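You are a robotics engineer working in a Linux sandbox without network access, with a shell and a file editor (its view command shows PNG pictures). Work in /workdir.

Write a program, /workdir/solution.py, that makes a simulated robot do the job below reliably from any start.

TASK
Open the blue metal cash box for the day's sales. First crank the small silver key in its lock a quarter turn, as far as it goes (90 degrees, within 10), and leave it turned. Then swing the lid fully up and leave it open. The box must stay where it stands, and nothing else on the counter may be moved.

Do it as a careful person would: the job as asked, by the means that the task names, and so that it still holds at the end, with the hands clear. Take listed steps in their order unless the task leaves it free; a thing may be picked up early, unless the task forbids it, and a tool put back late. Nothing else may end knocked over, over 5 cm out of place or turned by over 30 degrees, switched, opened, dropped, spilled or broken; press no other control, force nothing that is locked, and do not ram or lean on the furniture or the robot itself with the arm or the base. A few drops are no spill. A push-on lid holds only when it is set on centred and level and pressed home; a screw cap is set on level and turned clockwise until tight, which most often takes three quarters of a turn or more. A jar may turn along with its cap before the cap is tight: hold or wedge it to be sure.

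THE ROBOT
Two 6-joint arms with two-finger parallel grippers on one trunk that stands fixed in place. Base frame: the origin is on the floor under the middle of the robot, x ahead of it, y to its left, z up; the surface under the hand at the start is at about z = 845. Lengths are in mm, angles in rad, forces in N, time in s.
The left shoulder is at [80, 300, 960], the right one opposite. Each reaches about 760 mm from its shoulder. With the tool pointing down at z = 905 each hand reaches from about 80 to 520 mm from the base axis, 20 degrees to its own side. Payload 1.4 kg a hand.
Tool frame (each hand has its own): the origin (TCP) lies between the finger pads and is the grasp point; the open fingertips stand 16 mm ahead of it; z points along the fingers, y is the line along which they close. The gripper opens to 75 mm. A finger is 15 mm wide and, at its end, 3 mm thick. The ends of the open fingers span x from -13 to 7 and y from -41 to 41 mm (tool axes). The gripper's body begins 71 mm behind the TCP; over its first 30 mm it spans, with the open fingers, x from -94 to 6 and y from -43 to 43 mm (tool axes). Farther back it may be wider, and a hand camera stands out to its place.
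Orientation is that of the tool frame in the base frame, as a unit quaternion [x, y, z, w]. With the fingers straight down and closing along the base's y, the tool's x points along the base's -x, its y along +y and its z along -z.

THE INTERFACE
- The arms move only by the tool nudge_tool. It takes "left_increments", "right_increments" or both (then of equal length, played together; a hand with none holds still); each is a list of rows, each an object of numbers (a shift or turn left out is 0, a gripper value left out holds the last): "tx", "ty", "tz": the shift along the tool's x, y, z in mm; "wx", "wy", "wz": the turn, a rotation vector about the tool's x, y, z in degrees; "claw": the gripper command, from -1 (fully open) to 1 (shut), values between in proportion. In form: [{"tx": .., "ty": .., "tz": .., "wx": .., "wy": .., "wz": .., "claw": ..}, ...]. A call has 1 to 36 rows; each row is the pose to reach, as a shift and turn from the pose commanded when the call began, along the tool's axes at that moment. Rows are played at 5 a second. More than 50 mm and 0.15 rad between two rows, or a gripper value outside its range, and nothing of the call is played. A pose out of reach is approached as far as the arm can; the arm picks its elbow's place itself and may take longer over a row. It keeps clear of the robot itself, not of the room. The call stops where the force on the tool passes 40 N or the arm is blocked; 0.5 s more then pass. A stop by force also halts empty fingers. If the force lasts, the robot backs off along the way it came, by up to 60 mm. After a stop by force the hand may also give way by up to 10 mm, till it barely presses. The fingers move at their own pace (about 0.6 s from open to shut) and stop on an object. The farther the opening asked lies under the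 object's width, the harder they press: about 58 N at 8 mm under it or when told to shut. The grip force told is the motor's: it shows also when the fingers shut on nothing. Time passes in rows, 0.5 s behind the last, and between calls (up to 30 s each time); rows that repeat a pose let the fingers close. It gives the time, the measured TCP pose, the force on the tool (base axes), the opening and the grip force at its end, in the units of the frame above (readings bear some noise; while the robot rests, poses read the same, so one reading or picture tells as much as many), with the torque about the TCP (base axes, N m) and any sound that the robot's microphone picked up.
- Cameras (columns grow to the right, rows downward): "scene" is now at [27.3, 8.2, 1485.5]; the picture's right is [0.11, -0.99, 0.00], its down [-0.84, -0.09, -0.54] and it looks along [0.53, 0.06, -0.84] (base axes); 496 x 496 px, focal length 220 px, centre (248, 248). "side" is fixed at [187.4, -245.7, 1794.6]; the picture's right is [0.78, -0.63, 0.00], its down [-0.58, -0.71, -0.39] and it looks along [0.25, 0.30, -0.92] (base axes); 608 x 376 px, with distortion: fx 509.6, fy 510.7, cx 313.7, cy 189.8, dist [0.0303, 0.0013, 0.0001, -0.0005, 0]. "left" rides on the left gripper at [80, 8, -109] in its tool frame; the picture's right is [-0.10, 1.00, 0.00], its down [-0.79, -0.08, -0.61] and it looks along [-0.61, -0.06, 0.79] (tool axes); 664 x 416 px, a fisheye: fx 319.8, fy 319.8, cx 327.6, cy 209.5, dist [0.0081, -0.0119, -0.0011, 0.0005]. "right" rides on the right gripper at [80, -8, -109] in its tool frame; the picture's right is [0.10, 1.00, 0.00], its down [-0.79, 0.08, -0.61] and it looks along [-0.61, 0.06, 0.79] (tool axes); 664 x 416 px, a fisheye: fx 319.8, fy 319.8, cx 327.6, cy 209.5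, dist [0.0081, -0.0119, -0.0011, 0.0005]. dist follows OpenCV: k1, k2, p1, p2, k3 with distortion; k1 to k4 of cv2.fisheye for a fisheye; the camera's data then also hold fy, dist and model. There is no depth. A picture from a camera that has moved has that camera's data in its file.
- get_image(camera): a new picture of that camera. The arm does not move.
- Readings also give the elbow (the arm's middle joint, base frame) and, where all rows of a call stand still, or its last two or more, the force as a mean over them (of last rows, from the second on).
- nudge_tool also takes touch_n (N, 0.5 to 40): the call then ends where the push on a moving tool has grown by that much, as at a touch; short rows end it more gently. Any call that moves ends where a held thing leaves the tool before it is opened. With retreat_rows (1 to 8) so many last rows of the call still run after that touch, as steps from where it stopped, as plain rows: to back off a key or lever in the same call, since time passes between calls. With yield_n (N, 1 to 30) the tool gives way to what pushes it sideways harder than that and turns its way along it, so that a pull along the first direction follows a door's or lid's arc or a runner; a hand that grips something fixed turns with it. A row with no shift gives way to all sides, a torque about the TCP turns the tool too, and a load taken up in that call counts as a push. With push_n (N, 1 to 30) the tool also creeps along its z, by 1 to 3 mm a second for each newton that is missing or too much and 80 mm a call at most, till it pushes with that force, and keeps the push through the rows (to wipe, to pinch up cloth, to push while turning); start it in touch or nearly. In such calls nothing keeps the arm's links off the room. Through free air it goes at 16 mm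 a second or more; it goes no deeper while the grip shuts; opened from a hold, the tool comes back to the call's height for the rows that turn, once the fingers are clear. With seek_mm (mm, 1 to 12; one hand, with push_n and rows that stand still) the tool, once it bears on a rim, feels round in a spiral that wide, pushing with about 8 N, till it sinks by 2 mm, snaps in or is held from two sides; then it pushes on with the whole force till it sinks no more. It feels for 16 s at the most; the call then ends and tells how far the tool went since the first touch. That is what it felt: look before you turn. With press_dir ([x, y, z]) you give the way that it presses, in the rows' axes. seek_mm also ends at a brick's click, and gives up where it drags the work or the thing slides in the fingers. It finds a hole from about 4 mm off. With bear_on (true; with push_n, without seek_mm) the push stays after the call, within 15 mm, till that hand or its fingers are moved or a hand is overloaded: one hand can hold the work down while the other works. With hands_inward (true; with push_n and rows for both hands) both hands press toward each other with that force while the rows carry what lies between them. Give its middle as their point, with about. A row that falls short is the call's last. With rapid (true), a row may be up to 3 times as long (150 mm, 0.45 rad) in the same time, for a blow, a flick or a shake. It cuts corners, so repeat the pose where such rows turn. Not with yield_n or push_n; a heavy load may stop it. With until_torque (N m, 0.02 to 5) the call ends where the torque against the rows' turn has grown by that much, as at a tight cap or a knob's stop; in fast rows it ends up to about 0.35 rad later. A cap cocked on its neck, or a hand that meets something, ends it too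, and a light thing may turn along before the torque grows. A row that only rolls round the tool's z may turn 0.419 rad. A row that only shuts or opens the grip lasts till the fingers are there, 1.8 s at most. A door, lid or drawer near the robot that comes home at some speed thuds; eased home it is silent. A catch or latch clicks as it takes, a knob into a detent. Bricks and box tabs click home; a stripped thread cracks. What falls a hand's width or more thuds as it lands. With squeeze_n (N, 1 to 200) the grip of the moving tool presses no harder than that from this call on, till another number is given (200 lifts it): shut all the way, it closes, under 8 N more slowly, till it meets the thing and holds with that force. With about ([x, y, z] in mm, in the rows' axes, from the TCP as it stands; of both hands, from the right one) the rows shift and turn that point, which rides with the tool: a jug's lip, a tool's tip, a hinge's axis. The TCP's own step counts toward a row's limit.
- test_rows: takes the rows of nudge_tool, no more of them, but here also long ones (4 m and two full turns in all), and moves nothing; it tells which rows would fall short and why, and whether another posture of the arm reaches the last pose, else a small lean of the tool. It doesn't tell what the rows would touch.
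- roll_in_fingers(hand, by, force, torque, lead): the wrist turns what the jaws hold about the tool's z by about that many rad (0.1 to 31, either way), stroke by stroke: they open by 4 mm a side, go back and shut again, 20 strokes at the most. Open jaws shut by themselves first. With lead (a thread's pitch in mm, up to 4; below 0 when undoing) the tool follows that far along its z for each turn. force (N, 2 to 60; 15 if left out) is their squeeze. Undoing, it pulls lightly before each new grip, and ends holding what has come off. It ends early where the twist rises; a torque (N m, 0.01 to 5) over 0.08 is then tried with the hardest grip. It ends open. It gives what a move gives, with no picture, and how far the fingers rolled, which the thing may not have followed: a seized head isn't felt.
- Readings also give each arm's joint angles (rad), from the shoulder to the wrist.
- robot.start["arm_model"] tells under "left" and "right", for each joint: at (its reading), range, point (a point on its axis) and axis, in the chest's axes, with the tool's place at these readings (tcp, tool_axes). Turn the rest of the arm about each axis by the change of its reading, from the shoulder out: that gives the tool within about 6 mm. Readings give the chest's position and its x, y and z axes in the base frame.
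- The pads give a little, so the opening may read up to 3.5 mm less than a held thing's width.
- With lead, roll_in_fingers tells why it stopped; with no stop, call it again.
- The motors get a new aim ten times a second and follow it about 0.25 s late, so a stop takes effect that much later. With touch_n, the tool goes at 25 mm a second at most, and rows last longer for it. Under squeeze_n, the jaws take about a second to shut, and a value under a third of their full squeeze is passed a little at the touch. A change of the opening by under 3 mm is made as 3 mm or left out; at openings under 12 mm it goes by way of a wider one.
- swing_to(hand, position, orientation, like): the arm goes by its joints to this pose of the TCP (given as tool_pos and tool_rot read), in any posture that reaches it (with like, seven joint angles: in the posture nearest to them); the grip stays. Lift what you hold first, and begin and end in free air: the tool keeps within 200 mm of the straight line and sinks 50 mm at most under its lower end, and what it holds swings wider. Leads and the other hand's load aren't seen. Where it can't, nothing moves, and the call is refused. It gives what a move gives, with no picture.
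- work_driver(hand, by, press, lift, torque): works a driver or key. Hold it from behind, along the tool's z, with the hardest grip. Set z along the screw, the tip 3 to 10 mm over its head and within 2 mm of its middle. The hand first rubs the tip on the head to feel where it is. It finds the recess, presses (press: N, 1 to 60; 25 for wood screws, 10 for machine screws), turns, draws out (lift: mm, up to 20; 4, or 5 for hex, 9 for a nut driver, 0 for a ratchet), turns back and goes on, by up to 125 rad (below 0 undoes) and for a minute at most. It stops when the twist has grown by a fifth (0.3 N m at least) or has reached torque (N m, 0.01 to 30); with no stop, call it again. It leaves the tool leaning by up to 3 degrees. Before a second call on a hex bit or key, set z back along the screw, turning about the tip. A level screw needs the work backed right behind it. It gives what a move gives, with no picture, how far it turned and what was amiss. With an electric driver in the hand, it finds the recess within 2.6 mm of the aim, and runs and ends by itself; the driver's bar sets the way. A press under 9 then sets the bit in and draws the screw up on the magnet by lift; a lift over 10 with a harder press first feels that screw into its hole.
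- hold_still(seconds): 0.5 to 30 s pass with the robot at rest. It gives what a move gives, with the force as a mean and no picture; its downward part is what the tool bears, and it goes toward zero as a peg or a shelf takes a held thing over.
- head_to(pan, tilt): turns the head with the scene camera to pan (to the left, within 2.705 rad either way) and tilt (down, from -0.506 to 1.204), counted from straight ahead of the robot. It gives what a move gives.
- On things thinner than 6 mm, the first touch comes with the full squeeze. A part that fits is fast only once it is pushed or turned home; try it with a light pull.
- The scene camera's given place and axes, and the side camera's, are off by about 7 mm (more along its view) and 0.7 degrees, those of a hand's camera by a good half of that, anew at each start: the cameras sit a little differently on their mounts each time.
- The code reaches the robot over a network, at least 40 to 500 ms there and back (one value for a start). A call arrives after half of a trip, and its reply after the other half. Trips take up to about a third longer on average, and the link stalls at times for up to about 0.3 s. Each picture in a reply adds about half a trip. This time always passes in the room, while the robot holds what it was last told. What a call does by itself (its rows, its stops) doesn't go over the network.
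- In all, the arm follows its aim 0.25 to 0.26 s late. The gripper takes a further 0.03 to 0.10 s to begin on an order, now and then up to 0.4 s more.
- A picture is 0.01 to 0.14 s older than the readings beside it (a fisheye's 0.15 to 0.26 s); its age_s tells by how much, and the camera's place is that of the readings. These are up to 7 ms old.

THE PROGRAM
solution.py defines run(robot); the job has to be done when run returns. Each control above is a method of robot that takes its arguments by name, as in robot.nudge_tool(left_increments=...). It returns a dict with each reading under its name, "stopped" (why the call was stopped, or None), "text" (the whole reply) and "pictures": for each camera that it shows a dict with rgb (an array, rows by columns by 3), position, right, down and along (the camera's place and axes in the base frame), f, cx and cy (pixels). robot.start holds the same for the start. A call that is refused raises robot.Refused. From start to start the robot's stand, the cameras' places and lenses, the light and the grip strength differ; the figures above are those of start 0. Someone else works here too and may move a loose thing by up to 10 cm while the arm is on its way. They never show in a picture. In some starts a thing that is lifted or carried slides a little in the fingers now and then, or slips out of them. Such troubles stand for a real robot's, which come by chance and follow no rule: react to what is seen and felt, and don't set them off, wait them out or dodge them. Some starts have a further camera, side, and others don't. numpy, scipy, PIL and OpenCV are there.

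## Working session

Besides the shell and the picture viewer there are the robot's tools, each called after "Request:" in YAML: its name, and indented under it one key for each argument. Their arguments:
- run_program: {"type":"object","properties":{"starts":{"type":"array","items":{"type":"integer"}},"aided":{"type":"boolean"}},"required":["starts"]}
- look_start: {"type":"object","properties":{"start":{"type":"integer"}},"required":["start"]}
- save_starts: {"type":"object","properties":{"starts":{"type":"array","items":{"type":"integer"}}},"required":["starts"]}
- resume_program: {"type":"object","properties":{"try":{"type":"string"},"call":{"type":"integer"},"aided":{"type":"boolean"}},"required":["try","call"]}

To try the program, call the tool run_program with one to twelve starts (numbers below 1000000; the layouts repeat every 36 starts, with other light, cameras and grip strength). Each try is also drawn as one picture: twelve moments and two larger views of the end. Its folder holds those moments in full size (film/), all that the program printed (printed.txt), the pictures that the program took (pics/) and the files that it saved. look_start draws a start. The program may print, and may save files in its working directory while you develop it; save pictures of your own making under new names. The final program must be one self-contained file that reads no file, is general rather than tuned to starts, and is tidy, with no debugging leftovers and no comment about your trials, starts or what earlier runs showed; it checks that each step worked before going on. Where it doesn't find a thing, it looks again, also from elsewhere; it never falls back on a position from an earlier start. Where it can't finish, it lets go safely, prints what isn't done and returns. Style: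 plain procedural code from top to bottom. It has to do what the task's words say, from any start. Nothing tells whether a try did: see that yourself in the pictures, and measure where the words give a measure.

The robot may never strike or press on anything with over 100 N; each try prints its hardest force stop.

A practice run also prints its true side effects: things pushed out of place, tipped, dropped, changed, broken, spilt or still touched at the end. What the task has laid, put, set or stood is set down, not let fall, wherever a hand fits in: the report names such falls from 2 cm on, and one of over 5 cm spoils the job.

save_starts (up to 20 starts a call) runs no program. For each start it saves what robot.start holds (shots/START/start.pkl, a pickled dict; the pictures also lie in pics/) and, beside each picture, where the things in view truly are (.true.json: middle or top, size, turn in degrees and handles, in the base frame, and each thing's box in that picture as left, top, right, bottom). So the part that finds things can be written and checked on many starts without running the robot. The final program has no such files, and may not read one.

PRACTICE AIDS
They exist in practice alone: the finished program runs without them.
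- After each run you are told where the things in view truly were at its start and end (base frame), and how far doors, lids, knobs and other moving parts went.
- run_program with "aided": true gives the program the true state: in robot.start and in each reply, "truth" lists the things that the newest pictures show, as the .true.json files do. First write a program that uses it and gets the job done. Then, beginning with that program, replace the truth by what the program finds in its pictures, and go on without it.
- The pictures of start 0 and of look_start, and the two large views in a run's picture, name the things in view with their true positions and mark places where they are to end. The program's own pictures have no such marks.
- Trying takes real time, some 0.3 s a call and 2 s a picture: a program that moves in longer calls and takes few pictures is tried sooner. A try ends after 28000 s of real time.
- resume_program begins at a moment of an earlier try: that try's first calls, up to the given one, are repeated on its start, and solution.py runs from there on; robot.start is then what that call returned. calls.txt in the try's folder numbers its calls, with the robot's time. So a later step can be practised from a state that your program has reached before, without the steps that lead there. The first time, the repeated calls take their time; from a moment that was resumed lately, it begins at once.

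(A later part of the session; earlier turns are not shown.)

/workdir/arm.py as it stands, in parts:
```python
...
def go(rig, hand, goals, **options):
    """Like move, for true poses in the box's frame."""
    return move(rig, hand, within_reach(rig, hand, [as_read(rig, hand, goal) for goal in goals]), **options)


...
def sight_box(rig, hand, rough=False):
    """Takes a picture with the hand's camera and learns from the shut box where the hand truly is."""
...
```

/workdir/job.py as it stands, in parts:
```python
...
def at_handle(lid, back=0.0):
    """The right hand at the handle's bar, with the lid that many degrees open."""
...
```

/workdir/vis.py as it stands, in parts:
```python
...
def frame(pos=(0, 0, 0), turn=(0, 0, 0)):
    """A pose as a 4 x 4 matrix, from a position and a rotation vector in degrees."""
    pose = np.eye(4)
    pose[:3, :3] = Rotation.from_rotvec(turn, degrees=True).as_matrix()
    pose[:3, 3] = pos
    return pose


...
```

```bash
cd /workdir && ls && cat vis.py
```

```text
arm.py
body.py
boxmv.py
dev.py
head.py
job.py
lib.py
m_scene0.png
m_side0.png
mont.py
pics
runs
shots
show.py
solution.py
start0
summ.py
t.py
t2.py
tl.py
vis.py
z.png
z.py
import cv2
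import numpy as np
from scipy.ndimage import map_coordinates
from scipy.optimize import least_squares
from scipy.spatial.transform import Rotation

HANDS = ("left", "right")
COUNTER_Z = 845.0
# The box's frame: origin under its middle, x away from the lock, y to the left, z up (mm).
HALF_DEPTH, HALF_WIDTH, SEAM_Z, TOP_Z = 80.0, 125.0, 53.0, 80.0
LOCK, LOCK_RADIUS, KEY_END_X = np.array([-82.0, 0.0, 35.0]), 10.0, -111.0
HINGE = np.array([83.0, 0.0, 53.0])
BAR = np.array([-20.0, 0.0, 103.0])
FINGERTIP = np.array([6.5, 1.7, 15.5])


def frame(pos=(0, 0, 0), turn=(0, 0, 0)):
    """A pose as a 4 x 4 matrix, from a position and a rotation vector in degrees."""
    pose = np.eye(4)
    pose[:3, :3] = Rotation.from_rotvec(turn, degrees=True).as_matrix()
    pose[:3, 3] = pos
    return pose


def about(point, turn):
    return frame(point, turn) @ frame(-np.asarray(point, float))


def turn_of(pose):
    return Rotation.from_matrix(pose[:3, :3]).as_rotvec(degrees=True)


def place(pose, points):
    return np.asarray(points, float) @ pose[:3, :3].T + pose[:3, 3]


def camera_pose(pic):
    pose = frame(pic["position"])
    pose[:3, :3] = Rotation.from_matrix(np.array([pic["right"], pic["down"], pic["along"]]).T).as_matrix()
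    return pose


def pixels(pic, points):
    """Where points, given in the camera's axes, lie in the picture."""
    x, y, z = np.atleast_2d(points).T
    r = np.maximum(np.hypot(x, y), 1e-9)
    if pic.get("model") == "fisheye":
        a, k = np.arctan2(r, z), pic["dist"]
        scale = a * (1 + k[0] * a**2 + k[1] * a**4 + k[2] * a**6 + k[3] * a**8) / r
    else:
        scale = 1 / np.maximum(z, 1.0)
    return np.c_[pic["cx"] + pic["f"] * x * scale, pic["cy"] + pic.get("fy", pic["f"]) * y * scale]


def blueness(pic):
    rgb = cv2.GaussianBlur(pic["rgb"].astype(np.float32), (0, 0), 0.7) + 6
    return np.log(rgb[..., 2] / rgb[..., 0])


def sample(image, uv):
    return map_coordinates(image, [uv[..., 1], uv[..., 0]], order=1, mode="nearest")


def outline(low, high, eye, spacing=6.0):
    """Points on a block's outline as seen from eye, with each one's edge direction and outward direction."""
    bounds, found = np.array([low, high], float), []
    for along in range(3):
        a, b = (along + 1) % 3, (along + 2) % 3
        for i in (0, 1):
            for j in (0, 1):
                if ((eye[a] - bounds[i, a]) * (i - 0.5) > 0) == ((eye[b] - bounds[j, b]) * (j - 0.5) > 0):
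                    continue
                for s in np.arange(low[along] + spacing / 2, high[along], spacing):
                    row = np.zeros((3, 3))
                    row[0, [along, a, b]] = s, bounds[i, a], bounds[j, b]
                    row[1, along] = 1
                    row[2, [a, b]] = i - 0.5, j - 0.5
                    found.append(row)
    return np.array(found)


def lock_rim():
    """The lock's rim in the same form; the blue lies outside it, and the key hides its top and bottom."""
    angles = np.radians(np.r_[-50:51:10, 130:231:10])
    out = np.c_[0 * angles, np.cos(angles), np.sin(angles)]
    return np.stack([LOCK + LOCK_RADIUS * out, np.cross([1, 0, 0], out), -out], axis=1)


def edge_normals(pic, view, edges):
    uv = pixels(pic, place(view, edges[:, 0]))
    tangent = pixels(pic, place(view, edges[:, 0] + edges[:, 1])) - uv
    normal = tangent[:, ::-1] * [1, -1] / np.linalg.norm(tangent, axis=1, keepdims=True)
    outward = pixels(pic, place(view, edges[:, 0] + edges[:, 2])) - uv
    return uv, normal * np.sign((normal * outward).sum(1, keepdims=True))


def visible(hidden, uv):
    return (uv > 4).all(1) & (uv < np.array(hidden.shape[::-1]) - 5).all(1) & (sample(hidden, uv) == 0)


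def find_edges(pic, blue, hidden, uv, normal, reach):
    """Looks along each normal for the step from blue to not blue; gives its place and whether it counts."""
    steps = np.arange(-reach - 3, reach + 3.1, 0.5)
    line = uv[:, None] + steps[None, :, None] * normal[:, None]
    level = sample(blue, line)
    drop = np.minimum(level[:, :-12] - level[:, 12:], level[:, 2:-10] - level[:, 10:-2])
    drop[sample(hidden, line[:, 6:-6]) > 0] = 0
    best = np.argmax(drop * (1 - 0.3 * (steps[6:-6] / reach) ** 2), axis=1)
    rows = np.arange(len(uv))
    near = line[rows, best + 6][:, None] + np.arange(-3, 3.1, 0.25)[None, :, None] * normal[:, None]
    colour = np.stack([sample(pic["rgb"][..., c].astype(np.float32), near) for c in range(3)], axis=-1)
    slope = np.linalg.norm(colour[:, 4:] - colour[:, :-4], axis=-1) ** 4 + 1e-9
    spot = (near[:, 2:-2] * slope[..., None]).sum(1) / slope.sum(1)[:, None]
    return spot, (drop[rows, best] > 0.25) & (sample(hidden, uv) == 0)


def find_tip(pic, guess):
    """The apex of the dark finger that rises into a window round guess, or None."""
    u0, v0 = int(guess[0]) - 34, int(guess[1]) - 30
    window = pic["rgb"][v0:v0 + 66, u0:u0 + 68].astype(np.float32).max(axis=2)
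    window = cv2.resize(cv2.GaussianBlur(window, (0, 0), 0.6), None, fx=4, fy=4, interpolation=cv2.INTER_CUBIC)
    dark, light = np.percentile(window[-40:], 8), np.median(window[:120])
    count, labels, stats, _ = cv2.connectedComponentsWithStats((window < (dark + light) / 2).astype(np.uint8))
    if count < 2 or light < 1.4 * dark:
        return None
    rows, cols = np.nonzero(labels == 1 + np.argmax(stats[1:, cv2.CC_STAT_AREA]))
    end = rows < rows.min() + 14
    if rows.min() < 4 or rows.max() < len(window) - 2 or np.ptp(cols[end]) > 48:
        return None
    return np.array([u0 + (cols[end].mean() + 0.5) / 4 - 0.5, v0 + rows.min() / 4 - 0.5])


def fit_box(pic, box, hidden, pivot, spread, reaches):
    """Fits the shut box's outline to a picture, starting at the pose box, which may be off by spread
    (mm along, degrees about its axes). Gives the pose and the share of the outline that was found."""
    blue, to_camera, change = blueness(pic), np.linalg.inv(camera_pose(pic)), np.zeros(6)

    def moved(d):
        return box @ frame(d[:3]) @ about(pivot, d[3:])

    for reach in reaches:
        view = to_camera @ moved(change)
        eye = np.linalg.inv(view)[:3, 3]
        edges = outline([-HALF_DEPTH, -HALF_WIDTH, 0], [HALF_DEPTH, HALF_WIDTH, TOP_Z], eye)
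        if eye[2] < 10:
            edges = edges[edges[:, 0, 2] > 22]
        if reach <= 8 and np.linalg.norm(eye - LOCK) < 260 and eye[0] < LOCK[0] - 60:
            edges = np.concatenate([edges, lock_rim()])
        uv, normal = edge_normals(pic, view, edges)
        seen = visible(hidden, uv)
        if seen.sum() < 20:
            return box, 0.0
        edges, normal = edges[seen], normal[seen]
        spot, found = find_edges(pic, blue, hidden, uv[seen], normal, reach)
        scale = max(0.5, reach / 6)

        def misses(d):
            return ((pixels(pic, place(to_camera @ moved(d), edges[:, 0])) - spot) * normal).sum(1)

        def cost(d):
            miss = misses(d)[found] / scale
            return np.r_[0.5 * miss / (1 + miss**2 / 4) ** 0.4, d / spread]

        change = least_squares(cost, change, x_scale=spread, max_nfev=15).x
    return moved(change), float(np.mean(found & (np.abs(misses(change)) < 1.5)))


def key_angle(pic, box):
    """The key's turn in degrees: the direction in which the outer edge of its bow stands out most."""
    view, angles, scores = np.linalg.inv(camera_pose(pic)) @ box, np.arange(-20, 112, 2), []
    colours = np.log(pic["rgb"].astype(np.float32) + 20).transpose(2, 0, 1)
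    strip = np.array([(KEY_END_X, y, LOCK[2] + z) for y in np.linspace(-3.5, 3.5, 15) for z in np.linspace(-10, 10, 21)])
    for angle in angles:
        uv = pixels(pic, place(view @ about(LOCK, [angle, 0, 0]), strip))
        profile = np.array([sample(colour, uv).reshape(15, 21).mean(1) for colour in colours])
        scores.append((np.diff(profile) ** 2).sum())
    return float(angles[np.argmax(scores)])


def lid_angle(pic, box, hidden):
    """The lid's turn in degrees at which its outline fits the picture best, or None if it fits nowhere."""
    blue, angles, scores = blueness(pic), np.arange(0, 112, 2), []
    for angle in angles:
        view = np.linalg.inv(camera_pose(pic)) @ box @ about(HINGE, [0, angle, 0])
        edges = outline([-HALF_DEPTH, -HALF_WIDTH, SEAM_Z], [HALF_DEPTH, HALF_WIDTH, TOP_Z], np.linalg.inv(view)[:3, 3])
        uv, normal = edge_normals(pic, view, edges)
        inside, outside = sample(blue, uv - 3 * normal), sample(blue, uv + 3 * normal)
        steps = np.clip(np.minimum(inside - outside, 2 * inside), 0, 0.5)[visible(hidden, uv)]
        scores.append(2 * steps.sum() / max(len(steps), 20))
    return float(angles[np.argmax(scores)]) if max(scores) > 0.2 else None


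def hand_mask(pic, tool, opening):
    """The part of a hand camera's picture that the hand itself and the lens's rim cover."""
    height, width = pic["rgb"].shape[:2]
    mask, view = np.ones((height, width), np.uint8), np.linalg.inv(camera_pose(pic)) @ tool
    cv2.circle(mask, (int(pic["cx"]), int(pic["cy"])), int(pic["f"]), 0, -1)
    blocks = [[(x, y, z) for x in (-94, 6) for y in (-43, 0, 43) for z in (-71, -100)]]
    for side in (-1, 1):
        corners = [(7, 0, 16), (7, 3.5, 16), (-13, 0, 16), (-13, 3.5, 16), (0, 0, -66), (0, 34, -66), (-84, 0, -66), (-84, 34, -66)]
        blocks.append([(x, side * (opening / 2 + y), z) for x, y, z in corners])
    for block in blocks:
        cv2.fillConvexPoly(mask, cv2.convexHull(pixels(pic, place(view, block)).round().astype(np.int32)), 1)
    return cv2.dilate(mask, np.ones((9, 9), np.uint8))


def locate_box(pic):
    """The box's pose on the counter from a picture of the head's camera, or None."""
    count, labels, stats, _ = cv2.connectedComponentsWithStats((blueness(pic) > 0.25).astype(np.uint8))
    eye = camera_pose(pic)
    for label in 1 + np.argsort(-stats[1:, cv2.CC_STAT_AREA])[:4]:
        rows, cols = np.nonzero(labels == label)
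        rays = np.c_[(cols - pic["cx"]) / pic["f"], (rows - pic["cy"]) / pic["f"], np.ones(len(rows))] @ eye[:3, :3].T
        if len(rays) < 200 or rays[:, 2].max() > -0.2:
            continue
        spots = (eye[:3, 3] + rays * (COUNTER_Z + 0.6 * TOP_Z - eye[2, 3]) / rays[:, 2:])[:, :2]
        middle, _, angle = cv2.minAreaRect(spots.astype(np.float32))
        guess = frame([*middle, COUNTER_Z], [0, 0, (angle + 45) % 90 - 45])
        box, share = fit_box(pic, guess, np.zeros(labels.shape, np.uint8), (0, 0, 0), np.array([40, 40, 0.5, 0.1, 0.1, 15]), (10, 6, 3, 2))
        if share > 0.6:
            return box
    return None
```

```bash
cd /workdir && cat arm.py && cat job.py && cat dev.py && cat boxmv.py
```

```text
def read_pose(rig, hand):
    pose = frame(rig["now"][hand + "_tool_pos"])
    pose[:3, :3] = Rotation.from_quat(rig["now"][hand + "_tool_rot"]).as_matrix()
    return pose


def in_box(rig, hand, pose):
    """A pose as the arm reads it, turned into the true pose in the box's frame."""
    pose = np.linalg.inv(rig["box"]) @ pose
    error = rig["error"][hand]
    pose[:3, :3] = error[:3, :3] @ pose[:3, :3]
    pose[:3, 3] += error[:3, 3]
    return pose


def as_read(rig, hand, pose):
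    """The reading at which the hand truly has this pose in the box's frame."""
    pose, error = pose.copy(), rig["error"][hand]
    pose[:3, :3] = error[:3, :3].T @ pose[:3, :3]
    pose[:3, 3] -= error[:3, 3]
    return rig["box"] @ pose


def true_pose(rig, hand):
    return in_box(rig, hand, read_pose(rig, hand))


def forward(model, joints):
    pose = np.eye(4)
    for point, axis, angle, rest in zip(model["point"], model["axis"], joints, model["at"]):
        pose = pose @ about(point, np.degrees(angle - rest) * np.array(axis))
    tool = frame(model["tcp"])
    tool[:3, :3] = np.array(model["tool_axes"]).T
    return pose @ tool


def within_reach(rig, hand, goals):
    """For each goal the nearest pose that the joints allow; the tool leans before it leaves its place or roll."""
    model = rig["robot"].start["arm_model"][hand]
    limits = np.array(model["range"])
    free = limits[:, 0] < limits[:, 1]
    low, high = limits[free, 0] + 0.08, limits[free, 1] - 0.08
    joints, chest, poses = np.array(rig["now"][hand + "_joint angles"]), frame(rig["now"]["chest position"]), []
    for goal in goals:
        def cost(values):
            joints[free] = values
            gap = np.linalg.inv(goal) @ chest @ forward(model, joints)
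            return np.r_[gap[:3, 3], turn_of(gap) * [0.2, 0.2, 1.0]]

        joints[free] = least_squares(cost, np.clip(joints[free], low + 1e-3, high - 1e-3), bounds=(low, high), ftol=1e-5, xtol=1e-5, max_nfev=50).x
        poses.append(chest @ forward(model, joints))
    return poses


def between(start, goal, step, turn_step):
    turn = turn_of(goal @ np.linalg.inv(start))
    shift = goal[:3, 3] - start[:3, 3]
    count = int(np.ceil(max(np.linalg.norm(shift) / step, np.linalg.norm(turn) / turn_step, 1e-3)))
    return [frame(shift * k / count) @ about(start[:3, 3], turn * k / count) @ start for k in range(1, count + 1)]


def rows_to(start, poses):
    changes = [np.linalg.inv(start) @ pose for pose in poses]
    return [dict(zip(("tx", "ty", "tz", "wx", "wy", "wz"), np.r_[change[:3, 3], turn_of(change)].tolist())) for change in changes]


def move(rig, hand, goals, opening=None, step=30.0, turn_step=7.0, **options):
    """Leads the hand through poses (as read), in rows of at most step mm. The rows make up what the hand
    lacks, so a second move to the same pose takes out the arm's sag. False if it was stopped or ended far off."""
    path = [read_pose(rig, hand)]
    for goal in goals:
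        path += between(path[-1], goal, step, turn_step)
    path.append(path[-1])
    for first in range(0, len(path) - 1, 36):
        rows = rows_to(path[first], path[first + 1:first + 37])
        if opening is not None:
            rows = [dict(row, claw=1 - 2 * opening / 75.0) for row in rows]
        rig["now"] = rig["robot"].nudge_tool(**{hand + "_increments": rows}, **options)
        if rig["now"]["stopped"]:
            return False
    gap = np.linalg.inv(read_pose(rig, hand)) @ path[-1]
    return np.linalg.norm(gap[:3, 3]) < 45 and np.linalg.norm(turn_of(gap)) < 20


def go(rig, hand, goals, **options):
    """Like move, for true poses in the box's frame."""
    return move(rig, hand, within_reach(rig, hand, [as_read(rig, hand, goal) for goal in goals]), **options)


def set_grip(rig, hand, opening, **options):
    move(rig, hand, [read_pose(rig, hand)], opening, **options)
    return rig["now"][hand + "_opening"]


def hand_picture(rig, hand):
    pic = dict(rig["robot"].get_image(camera=hand)["pictures"][hand])
    pic["position"] = place(camera_pose(pic), rig["mount"][hand])
    return pic


def hand_view(rig, hand):
    """A new picture of the hand's camera, the box's pose as that hand would read it, and what the hand hides."""
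    pic, read = hand_picture(rig, hand), read_pose(rig, hand)
    return pic, read @ np.linalg.inv(true_pose(rig, hand)), hand_mask(pic, read, rig["now"][hand + "_opening"])


def calibrate_camera(rig, hand):
    """Finds from the fingertips how far the hand's camera sits off its given place."""
    pic = hand_picture(rig, hand)
    across = rig["now"][hand + "_opening"] / 2 + FINGERTIP[1]
    tips = place(np.linalg.inv(camera_pose(pic)) @ read_pose(rig, hand), [[FINGERTIP[0], side * across, FINGERTIP[2]] for side in (-1, 1)])
    seen = [find_tip(pic, guess) for guess in pixels(pic, tips)]
    if any(tip is None for tip in seen):
        return False
    fit = least_squares(lambda d: np.r_[(pixels(pic, tips - d) - seen).ravel() / 0.4, d / 4], np.zeros(3))
    if np.abs(fit.fun).max() > 4:
        return False
    rig["mount"][hand] = rig["mount"][hand] + fit.x
    return True


def sight_box(rig, hand, rough=False):
    """Takes a picture with the hand's camera and learns from the shut box where the hand truly is."""
    read, pivot = read_pose(rig, hand), true_pose(rig, hand)[:3, 3]
    spread, reaches = ([25, 25, 25, 6, 6, 6], (60, 40, 25, 12, 8, 5, 3)) if rough else ([6, 6, 6, 2, 1.5, 2], (20, 12, 8, 5, 3))
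    box, share = fit_box(*hand_view(rig, hand), pivot, np.array(spread, float), reaches)
    if share < 0.55:
        return False
    true, nominal = np.linalg.inv(box) @ read, np.linalg.inv(rig["box"]) @ read
    rig["error"][hand] = frame(true[:3, 3] - nominal[:3, 3], turn_of(true @ np.linalg.inv(nominal)))
    return True


def settle(rig, hand, goal, tolerance):
    """Brings the hand to a true pose by turns of moving and looking, to within tolerance (mm along the box's axes)."""
    for _ in range(6):
        if not (go(rig, hand, [goal], step=10) and sight_box(rig, hand)):
            return False
        miss = np.abs(true_pose(rig, hand) - goal)[:3, 3] / tolerance
        if miss.max() < 1:
            return True
    return miss.max() < 2


def back_off(rig, hand, opening, distance):
    """Lets go and draws the hand back along its fingers."""
    set_grip(rig, hand, opening, squeeze_n=200)
    return move(rig, hand, [read_pose(rig, hand) @ frame([0, 0, -distance])], step=12)


def facing(pos, pitch):
    """A tool pose that points at the box, pitch degrees downward, with the fingers closing sideways."""
    return frame(pos, [0, 90 + pitch, 0])


def at_key(roll, pitch, back=0.0):
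    """The left hand with a finger on each side of the key's bow."""
    return facing([KEY_END_X + 7, 0, LOCK[2]], pitch) @ frame(turn=[0, 0, roll]) @ frame([4, 0, -8 - back])


def at_handle(lid, back=0.0):
    """The right hand at the handle's bar, with the lid that many degrees open."""
    pitch, heading = np.radians([50, 15])
    z = np.array([np.cos(pitch) * np.cos(heading), np.sin(heading), -np.sin(pitch) * np.cos(heading)])
    y = -np.array([np.sin(pitch), 0, np.cos(pitch)])
    pose = frame(place(about(HINGE, [0, lid, 0]), BAR) - (5 + back) * z)
    pose[:3, :3] = np.c_[np.cross(y, z), y, z]
    return pose


def at_side(lid, back=0.0):
    """The left hand with one finger under and one over the lid's left edge."""
    swing = about(HINGE, [0, lid, 0])
    z = (frame(turn=[0, 0, -56]) @ facing([0, 0, 0], 10))[:3, 2]
    x = np.cross(swing[:3, 2], z)
    x /= np.linalg.norm(x)
    pose = frame(place(swing, [-37, HALF_WIDTH, (SEAM_Z + TOP_Z) / 2]) + (20 - back) * z)
    pose[:3, :3] = np.c_[x, np.cross(z, x), z]
    return pose


def prepare_hand(rig, hand):
    """Lifts the hand to its resting place above the counter and calibrates its camera there."""
    start, side = read_pose(rig, hand), 1 if hand == "left" else -1
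    rig["rest"][hand] = frame([-10, 0, 110]) @ start
    move(rig, hand, [rig["rest"][hand]], opening=75)
    for x, y, z in ((0, 50, 0), (-30, 100, 0), (-50, 30, 0), (-20, 0, 10)):
        if move(rig, hand, [frame([x, side * y, z]) @ rig["rest"][hand]]) and calibrate_camera(rig, hand):
            return True
    return False


def find_box(rig):
    """Looks for the shut box with the head's camera, turning the head if need be."""
    for pan in (None, 0.0, 0.4, -0.4):
        if pan is not None:
            rig["now"] = rig["robot"].head_to(pan=pan, tilt=0.9)
        box = locate_box(rig["robot"].get_image(camera="scene")["pictures"]["scene"])
        if box is not None:
            rig["box"] = box
            return True
    return False


def crank(rig, angle):
    """Turns the key from angle to its stop. The jaws stay a little apart, like a slot, so that the box isn't
    dragged; the hand points down just enough to keep the wrist off the robot's body."""
    for pitch in (12, 15, 18, 21):
        turn = [at_key(roll, pitch) for roll in np.linspace(angle, 106, 15)]
        rows = rows_to(read_pose(rig, "left"), [as_read(rig, "left", frame([0, 0, -6]) @ pose) for pose in turn])
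        if "short" not in rig["robot"].test_rows(left_increments=rows)["text"]:
            break
    slot = 3.2 + 17 * np.tan(np.radians(pitch))
    if settle(rig, "left", at_key(angle, pitch, 28), [8, 5, 6]) and settle(rig, "left", turn[0], [2.5, 1.5, 2.5]):
        if set_grip(rig, "left", slot, squeeze_n=12) < slot + 6:
            all(go(rig, "left", turn[k:k + 2], turn_step=9) for k in range(1, len(turn), 2))
    return back_off(rig, "left", 24, 30) and go(rig, "left", [frame([-10, 0, 20]) @ at_key(50, 20, 30)])


def turn_key(rig, attempt):
    """Turns the key with the left hand until its camera shows the key at the stop."""
    if not find_box(rig):
        return False
    way_in = [facing([-150, 150, 155], 60), facing([-150, (0, 40, -30)[attempt], 135], 50)]
    turned = False
    if go(rig, "left", way_in) and sight_box(rig, "left", rough=True):
        for turns in range(3):
            if not (go(rig, "left", [facing([-145, 0, 80], 25)], opening=30) and sight_box(rig, "left")):
                break
            angle = key_angle(*hand_view(rig, "left")[:2])
            say("key", angle)
            turned = angle >= 85
            if turned or turns == 2 or not crank(rig, max(angle, 0)):
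                break
    go(rig, "left", way_in[::-1])
    move(rig, "left", [rig["rest"]["left"]])
    return turned


def handle_angle(rig):
    """How far the lid is open, told by where the right hand holds the handle's bar."""
    (x, _, z), (x0, _, z0) = place(true_pose(rig, "right"), [0, 0, 5]) - HINGE, BAR - HINGE
    return np.degrees(np.arctan2(z, -x) - np.arctan2(z0, -x0))


def holds_handle(rig):
    return 3 < rig["now"]["right_opening"] < 10


def raise_lid(rig):
    """Takes the handle with the right hand and lifts the lid ajar. Gives the lid's angle as seen, or None."""
    if not (go(rig, "right", [at_handle(0, 70)], opening=20) and sight_box(rig, "right", rough=True)
            and settle(rig, "right", at_handle(0, 25), [8, 12, 8]) and settle(rig, "right", at_handle(0), [2.5, 8, 2.5])):
        return None
    set_grip(rig, "right", 0, squeeze_n=20)
    for lid in (3, 9, 15, 20, 25, 25, 28, 31):
        if not (holds_handle(rig) and go(rig, "right", [frame([0, 0, 4]) @ at_handle(lid)], step=5)):
            return None
        if lid >= 25 and handle_angle(rig) > 22:
            seen = lid_angle(*hand_view(rig, "left"))
            say("lid", handle_angle(rig), seen)
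            if seen is not None and seen >= 22 and abs(seen - handle_angle(rig)) < 10:
                return seen
    return None


def take_lid(rig, angle):
    """Slides the left hand's open jaws round the raised lid's edge and brings the lower finger up to it."""
    if (go(rig, "left", [at_side(angle + 3, 50), at_side(angle + 3)], step=12) and holds_handle(rig)
            and go(rig, "left", [at_side(angle + 9)], step=6)):
        return True
    back_off(rig, "left", 66, 70)
    return False


def swing_lid(rig):
    """Carries the lid over its dead point between the left hand's loose jaws and eases it onto its stop."""
    carried = (go(rig, "left", [at_side(lid) for lid in (*range(43, 68, 5), *range(68, 93, 3))], opening=42, step=12)
               and go(rig, "left", [at_side(lid) for lid in range(93, 100)], opening=52, step=12))
    back_off(rig, "left", 72, 90)
    return carried


def lid_is_open(rig):
    """Whether the left camera or, failing that, the head's shows the lid standing beyond its dead point."""
    seen = lid_angle(*hand_view(rig, "left"))
    pic = rig["robot"].get_image(camera="scene")["pictures"]["scene"]
    say("open", seen, lid_angle(pic, rig["box"], np.zeros(pic["rgb"].shape[:2], np.uint8)))
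    if (seen or 0) >= 90:
        return True
    return (lid_angle(pic, rig["box"], np.zeros(pic["rgb"].shape[:2], np.uint8)) or 0) >= 84


def open_lid(rig, attempt):
    """The right hand lifts the lid by its handle; the left, which reaches farther round, swings it fully up."""
    if not find_box(rig):
        return False
    beside, above = frame([0, 0, 20 + 20 * attempt]) @ at_side(30, 100), frame([0, -100, 40]) @ at_handle(0, 70)
    opened = False
    if go(rig, "left", [beside], opening=66) and sight_box(rig, "left", rough=True) and settle(rig, "left", at_side(28, 60), 10):
        angle = go(rig, "right", [above]) and raise_lid(rig)
        taken = angle and take_lid(rig, angle)
        if not taken and holds_handle(rig):
            go(rig, "right", [at_handle(lid) for lid in np.linspace(handle_angle(rig), 0, 12)[1:]], step=10)
        back_off(rig, "right", 20, 50)
        move(rig, "right", [frame([-40, -150, 20]) @ read_pose(rig, "right"), rig["rest"]["right"]])
        if taken:
            swing_lid(rig)
            opened = lid_is_open(rig)
    go(rig, "left", [beside])
    move(rig, "left", [rig["rest"]["left"]])
    return opened


def run(robot):
    rig = {"robot": robot, "now": robot.start, "box": None, "rest": {},
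           "error": {hand: np.eye(4) for hand in HANDS}, "mount": {hand: np.zeros(3) for hand in HANDS}}
    RIG.append(rig)
    key_turned = lid_open = False
    try:
        if all(prepare_hand(rig, hand) for hand in HANDS):
            key_turned = any(turn_key(rig, attempt) for attempt in range(3))
            lid_open = key_turned and any(open_lid(rig, attempt) for attempt in range(3))
    except robot.Refused as refusal:
        print("The robot refused a call:", refusal)
        for hand in HANDS:
            back_off(rig, hand, 24 if rig["now"][hand + "_opening"] < 24 else 72, 50)
    if lid_open:
        print("Done: the key is turned and the lid is open.")
    else:
        print("Not done: the lid isn't open" + ("." if key_turned else ", and the key isn't turned."))


import pickle, copy, sys, traceback
np.set_printoptions(precision=1, suppress=True, linewidth=200)
LOG, TXT, RIG = [], [], []
def say(*a): TXT.append(' '.join(str(x) for x in a))
_run, _move, _sight, _fit = run, move, sight_box, fit_box
SHARE = []
def fit_box(*a):
    r = _fit(*a); SHARE.append(round(r[1], 2)); return r
def truth_now(r):
    t = r.get('truth')
    if t is None: return ''
    t = {x['name']: x for x in (t['things'] if isinstance(t, dict) else t)}
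    return ' '.join(f"{k[9:] or 'box'}={t[k].get('now', t[k]['centre'][:2] + [t[k].get('yaw')])}" for k in ['cash box key', 'cash box lid', 'cash box'] if k in t)
def move(rig, hand, goals, *a, **k):
    ok = _move(rig, hand, goals, *a, **k); r = rig['now']; f = sys._getframe(1); names = []
    while f and f.f_code.co_name != 'run': names.append(f.f_code.co_name); f = f.f_back
    gap = goals[-1][:3, 3] - read_pose(rig, hand)[:3, 3]
    true = true_pose(rig, hand)[:3, 3] if rig['box'] is not None else ''
    say(f"#{r['_n']} {r['clock']} {'<'.join(n for n in names[:3] if n not in ('go','<genexpr>'))} {hand[0]} true", true, 'miss', gap, turn_of(goals[-1] @ np.linalg.inv(read_pose(rig, hand))), 'F', np.array(r[hand + '_ft_force']), 'o', r[hand + '_opening'], r[hand + '_grasp_force'], 'q', np.degrees(r[hand + '_joint angles'])[[0, 1, 3, 4, 5, 6]].round().astype(int), truth_now(r), '' if ok else 'FAILED', r['stopped'] or '', *[l for l in r['text'].split('\n') if 'sound' in l or 'hear' in l or 'short' in l])
    return ok
def sight_box(rig, hand, *a, **k):
    ok = _sight(rig, hand, *a, **k); T = true_pose(rig, hand); e = rig['error'][hand]
    LOG[-1][2]['after'] = {n: copy.deepcopy(rig[n]) for n in ['box', 'error', 'mount']}
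    say('   sight', hand[0], ok, SHARE[-1], 'true', T[:3, 3], 'z', np.degrees(np.arcsin(T[:3, 2][1:])), 'roll', np.degrees(np.arctan2(T[2, 1], T[1, 1])).round(1), 'err', e[:3, 3], turn_of(e), truth_now(LOG[-1][1]))
    return ok
class Proxy:
    def __init__(s, robot): s._r = robot; s.start = robot.start; s.Refused = robot.Refused; s.n = 0
    def __getattr__(s, name):
        def call(**k):
            r = dict(getattr(s._r, name)(**k)); s.n += 1; r['_n'] = s.n
            st = {n: copy.deepcopy(RIG[-1][n]) for n in ['box', 'error', 'mount']} if RIG else {}
            LOG.append((f'{s.n}:{sys._getframe(2).f_code.co_name}', r, dict(st, call=name, args=k))); return r
        return call
def peek(rig, *cams):
    for c in cams or ['scene']:
        r = rig['robot'].get_image(camera=c)
    say('   peek', truth_now(r))
def run(robot):
    try: _run(Proxy(robot))
    except Exception:
        say(traceback.format_exc()); raise
    finally:
        open('log.txt', 'w').write('\n'.join(TXT) + '\n'); pickle.dump(LOG, open('log.pkl', 'wb')); pickle.dump(robot.start, open('start.pkl', 'wb'))
import pickle,sys
for f in sys.argv[1:]:
    L=pickle.load(open(f+'/log.pkl','rb')); prev=None; print(f)
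    for tag,r,c in L:
        t={x['name']:x for x in r.get('truth',[])}
        b=t.get('cash box')
        if not b: continue
        cur=(b['centre'],b['yaw'],b['tilt'],t.get('cash box key',{}).get('now'),t.get('cash box lid',{}).get('now'))
        if cur!=prev: print('  ',tag,cur, 'heard' in r['text'] and 'HEARD' or '')
        prev=cur
```

```bash
cd /workdir && python - <<'E'
s=open('job.py').read()
s=s.replace("""            all(go(rig, "left", turn[k:k + 2], turn_step=9) for k in range(1, len(turn), 2))
""","""            for k in range(1, len(turn), 2):
                if not go(rig, "left", turn[k:k + 2], turn_step=8):
                    break
                sight_box(rig, "left")
""")
s=s.replace("[frame([0, 0, 4]) @ at_handle(lid)]","[frame([0, 0, 2]) @ at_handle(lid)]")
open('job.py','w').write(s)
E
cat vis.py arm.py job.py dev.py > solution.py
```

```text
(no output)
```

Request:
run_program:
  starts: [1,2,3]
  aided: true

```text
start 1: the program ran to its end; ended at 107 s after 76 calls; force stops 0; side effects: none; picture: runs/010_start1/film.png
truly, at the start (base frame, mm): cash box key middle [381.0, 0.0, 885.0], turned to -0.0 degrees (shut 0.0, open 90.0); cash box lid middle [468.0, 0.0, 920.0], turned to -0.0 degrees (shut 0.0, open 100.0); soy sauce bottle middle [630.0, -315.0, 942.0], turned -160.0 degrees; credit slip middle [650.0, 322.0, 846.0], its own corners [[585.0, 286.0, 845.0], [712.0, 282.0, 845.0], [715.0, 358.0, 845.0], [588.0, 362.0, 845.0]], 100% lying open; fish sauce bottle middle [640.0, -230.0, 930.0], turned -50.0 degrees; empty refill bottle middle [650.0, 225.0, 942.0], turned -90.0 degrees; coin middle [625.0, 440.0, 846.0], turned -90.0 degrees; soy sauce bottle middle [645.0, -400.0, 942.0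], turned 70.0 degrees; soy sauce cap middle [630.0, -315.0, 1033.0], turned -160.0 degrees; fish sauce cap middle [640.0, -230.0, 1011.0], turned -50.0 degrees; kitchen scale tare button middle [619.0, -105.0, 864.0], slid to -0.0 (shut 0.0, open 2.0); refill bottle cap middle [650.0, 225.0, 1033.0], turned -90.0 degrees; soy sauce bottle middle [635.0, -480.0, 942.0], turned 25.0 degrees; coin middle [680.0, 400.0, 846.0], turned -40.0 degrees; soy sauce cap middle [645.0, -400.0, 1033.0], turned 70.0 degrees; cash box middle [468.0, 0.0, 873.0], turned -90.0 degrees
truly, at the end (base frame, mm): cash box key middle [374.0, -14.0, 880.0], turned to 90.0 degrees (shut 0.0, open 90.0); cash box lid middle [580.0, -8.0, 976.0], turned to 100.0 degrees (shut 0.0, open 100.0); soy sauce cap middle [630.0, -315.0, 1033.0], turned -160.0 degrees; soy sauce bottle middle [630.0, -315.0, 942.0], turned -160.0 degrees; fish sauce cap middle [640.0, -230.0, 1011.0], turned -50.0 degrees; refill bottle cap middle [650.0, 225.0, 1033.0], turned -90.0 degrees; fish sauce bottle middle [640.0, -230.0, 930.0], turned -50.0 degrees; soy sauce cap middle [645.0, -400.0, 1033.0], turned 70.0 degrees; empty refill bottle middle [650.0, 225.0, 942.0], turned -90.0 degrees; soy sauce bottle middle [645.0, -400.0, 942.0], turned 70.0 degrees; credit slip middle [650.0, 322.0, 846.0], its own corners [[585.0, 286.0, 845.0], [712.0, 282.0, 845.0], [715.0, 358.0, 845.0], [588.0, 362.0, 845.0]], 100% lying open; soy sauce cap middle [635.0, -480.0, 1033.0], turned 25.0 degrees; coin middle [625.0, 440.0, 846.0], turned -90.0 degrees; soy sauce bottle middle [635.0, -480.0, 942.0], turned 25.0 degrees; cash box middle [460.0, -9.0, 873.0], turned -90.0 degrees; kitchen scale tare button middle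 [619.0, -105.0, 864.0], slid to -0.0 (shut 0.0, open 2.0)
truly, parts that move: cash box key turns from 0 (shut) to 90 (open) degrees: -0 at the start, -0 to 90 on the way, 90 at the end; cash box lid turns from 0 (shut) to 100 (open) degrees: -0 at the start, -0 to 100 on the way, 100 at the end; kitchen scale tare button slides from 0 (shut) to 2 (open) mm: -0 at the start, -0 to -0 on the way, -0 at the end
Done: the key is turned and the lid is open.

start 2: the program ran to its end; ended at 124 s after 86 calls; force stops 0; side effects: none; picture: runs/010_start2/film.png
truly, at the start (base frame, mm): cash box key middle [431.0, 0.0, 885.0], turned to -0.0 degrees (shut 0.0, open 90.0); cash box lid middle [518.0, 0.0, 920.0], turned to -0.0 degrees (shut 0.0, open 100.0); soy sauce bottle middle [680.0, -315.0, 942.0], turned -160.0 degrees; credit slip middle [700.0, 322.0, 846.0], its own corners [[635.0, 286.0, 845.0], [762.0, 282.0, 845.0], [765.0, 358.0, 845.0], [638.0, 362.0, 845.0]], 100% lying open; fish sauce bottle middle [690.0, -230.0, 930.0], turned -50.0 degrees; coin middle [675.0, 440.0, 846.0], turned -90.0 degrees; empty refill bottle middle [700.0, 225.0, 942.0], turned -90.0 degrees; soy sauce bottle middle [695.0, -400.0, 942.0], turned 70.0 degrees; soy sauce cap middle [680.0, -315.0, 1033.0], turned -160.0 degrees; cash box middle [518.0, 0.0, 873.0], turned -90.0 degrees; fish sauce cap middle [690.0, -230.0, 1011.0], turned -50.0 degrees; kitchen scale tare button middle [669.0, -105.0, 864.0], slid to -0.0 (shut 0.0, open 2.0); soy sauce bottle middle [685.0, -480.0, 942.0], turned 25.0 degrees; refill bottle cap middle [700.0, 225.0, 1033.0], turned -90.0 degrees; coin middle [730.0, 400.0, 846.0], turned -40.0 degrees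; soy sauce cap middle [695.0, -400.0, 1033.0], turned 70.0 degrees
truly, at the end (base frame, mm): cash box key middle [432.0, -4.0, 880.0], turned to 90.0 degrees (shut 0.0, open 90.0); cash box lid middle [638.0, 0.0, 976.0], turned to 100.0 degrees (shut 0.0, open 100.0); soy sauce cap middle [680.0, -315.0, 1033.0], turned -160.0 degrees; soy sauce bottle middle [680.0, -315.0, 942.0], turned -160.0 degrees; fish sauce cap middle [690.0, -230.0, 1011.0], turned -50.0 degrees; refill bottle cap middle [700.0, 225.0, 1033.0], turned -90.0 degrees; empty refill bottle middle [700.0, 225.0, 942.0], turned -90.0 degrees; fish sauce bottle middle [690.0, -230.0, 930.0], turned -50.0 degrees; soy sauce bottle middle [695.0, -400.0, 942.0], turned 70.0 degrees; credit slip middle [700.0, 322.0, 846.0], its own corners [[635.0, 286.0, 845.0], [762.0, 282.0, 845.0], [765.0, 358.0, 845.0], [638.0, 362.0, 845.0]], 100% lying open; coin middle [675.0, 440.0, 846.0], turned -90.0 degrees; soy sauce cap middle [685.0, -480.0, 1033.0], turned 25.0 degrees; cash box middle [518.0, 1.0, 873.0], turned -90.0 degrees; soy sauce bottle middle [685.0, -480.0, 942.0], turned 25.0 degrees; kitchen scale tare button middle [669.0, -105.0, 864.0], slid to -0.0 (shut 0.0, open 2.0); coin middle [730.0, 400.0, 846.0], turned -40.0 degrees
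truly, parts that move: cash box key turns from 0 (shut) to 90 (open) degrees: -0 at the start, -0 to 90 on the way, 90 at the end; cash box lid turns from 0 (shut) to 100 (open) degrees: -0 at the start, -0 to 100 on the way, 100 at the end; kitchen scale tare button slides from 0 (shut) to 2 (open) mm: -0 at the start, -0 to -0 on the way, -0 at the end; left counter cupboard door turns from 0 (shut) to 108 (open) degrees: 0 at the start, 0 to 0 on the way, 0 at the end
Done: the key is turned and the lid is open.

start 3: the program ran to its end; ended at 101 s after 78 calls; force stops 0; side effects: none; picture: runs/010_start3/film.png
truly, at the start (base frame, mm): cash box key middle [381.0, -50.0, 885.0], turned to -0.0 degrees (shut 0.0, open 90.0); cash box lid middle [468.0, -50.0, 920.0], turned to -0.0 degrees (shut 0.0, open 100.0); soy sauce bottle middle [630.0, -365.0, 942.0], turned -160.0 degrees; coin middle [625.0, 390.0, 846.0], turned -90.0 degrees; fish sauce bottle middle [640.0, -280.0, 930.0], turned -50.0 degrees; credit slip middle [650.0, 272.0, 846.0], its own corners [[585.0, 236.0, 845.0], [712.0, 232.0, 845.0], [715.0, 308.0, 845.0], [588.0, 312.0, 845.0]], 100% lying open; cash box middle [468.0, -50.0, 873.0], turned -90.0 degrees; kitchen scale tare button middle [619.0, -155.0, 864.0], slid to -0.0 (shut 0.0, open 2.0); fish sauce cap middle [640.0, -280.0, 1011.0], turned -50.0 degrees; empty refill bottle middle [650.0, 175.0, 942.0], turned -90.0 degrees; soy sauce cap middle [630.0, -365.0, 1033.0], turned -160.0 degrees; coin middle [680.0, 350.0, 846.0], turned -40.0 degrees; soy sauce bottle middle [645.0, -450.0, 942.0], turned 70.0 degrees; top counter drawer middle [589.0, 488.0, 731.0], slid to 0.0 (shut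 0.0, open 475.0); refill bottle cap middle [650.0, 175.0, 1033.0], turned -90.0 degrees; soy sauce cap middle [645.0, -450.0, 1033.0], turned 70.0 degrees
truly, at the end (base frame, mm): cash box key middle [375.0, -51.0, 880.0], turned to 90.0 degrees (shut 0.0, open 90.0); cash box lid middle [581.0, -54.0, 976.0], turned to 100.0 degrees (shut 0.0, open 100.0); soy sauce cap middle [630.0, -365.0, 1033.0], turned -160.0 degrees; fish sauce cap middle [640.0, -280.0, 1011.0], turned -50.0 degrees; soy sauce bottle middle [630.0, -365.0, 942.0], turned -160.0 degrees; fish sauce bottle middle [640.0, -280.0, 930.0], turned -50.0 degrees; refill bottle cap middle [650.0, 175.0, 1033.0], turned -90.0 degrees; cash box middle [461.0, -49.0, 873.0], turned -92.0 degrees; coin middle [625.0, 390.0, 846.0], turned -90.0 degrees; empty refill bottle middle [650.0, 175.0, 942.0], turned -90.0 degrees; soy sauce cap middle [645.0, -450.0, 1033.0], turned 70.0 degrees; credit slip middle [650.0, 272.0, 846.0], its own corners [[585.0, 236.0, 845.0], [712.0, 232.0, 845.0], [715.0, 308.0, 845.0], [588.0, 312.0, 845.0]], 100% lying open; kitchen scale tare button middle [619.0, -155.0, 864.0], slid to -0.0 (shut 0.0, open 2.0); soy sauce bottle middle [645.0, -450.0, 942.0], turned 70.0 degrees; coin middle [680.0, 350.0, 846.0], turned -40.0 degrees; soy sauce cap middle [635.0, -530.0, 1033.0], turned 25.0 degrees
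truly, parts that move: cash box key turns from 0 (shut) to 90 (open) degrees: -0 at the start, -0 to 90 on the way, 90 at the end; cash box lid turns from 0 (shut) to 100 (open) degrees: -0 at the start, -0 to 100 on the way, 100 at the end; kitchen scale tare button slides from 0 (shut) to 2 (open) mm: -0 at the start, -0 to -0 on the way, -0 at the end; top counter drawer slides from 0 (shut) to 475 (open) mm: 0 at the start, 0 to 0 on the way, 0 at the end
Done: the key is turned and the lid is open.
```

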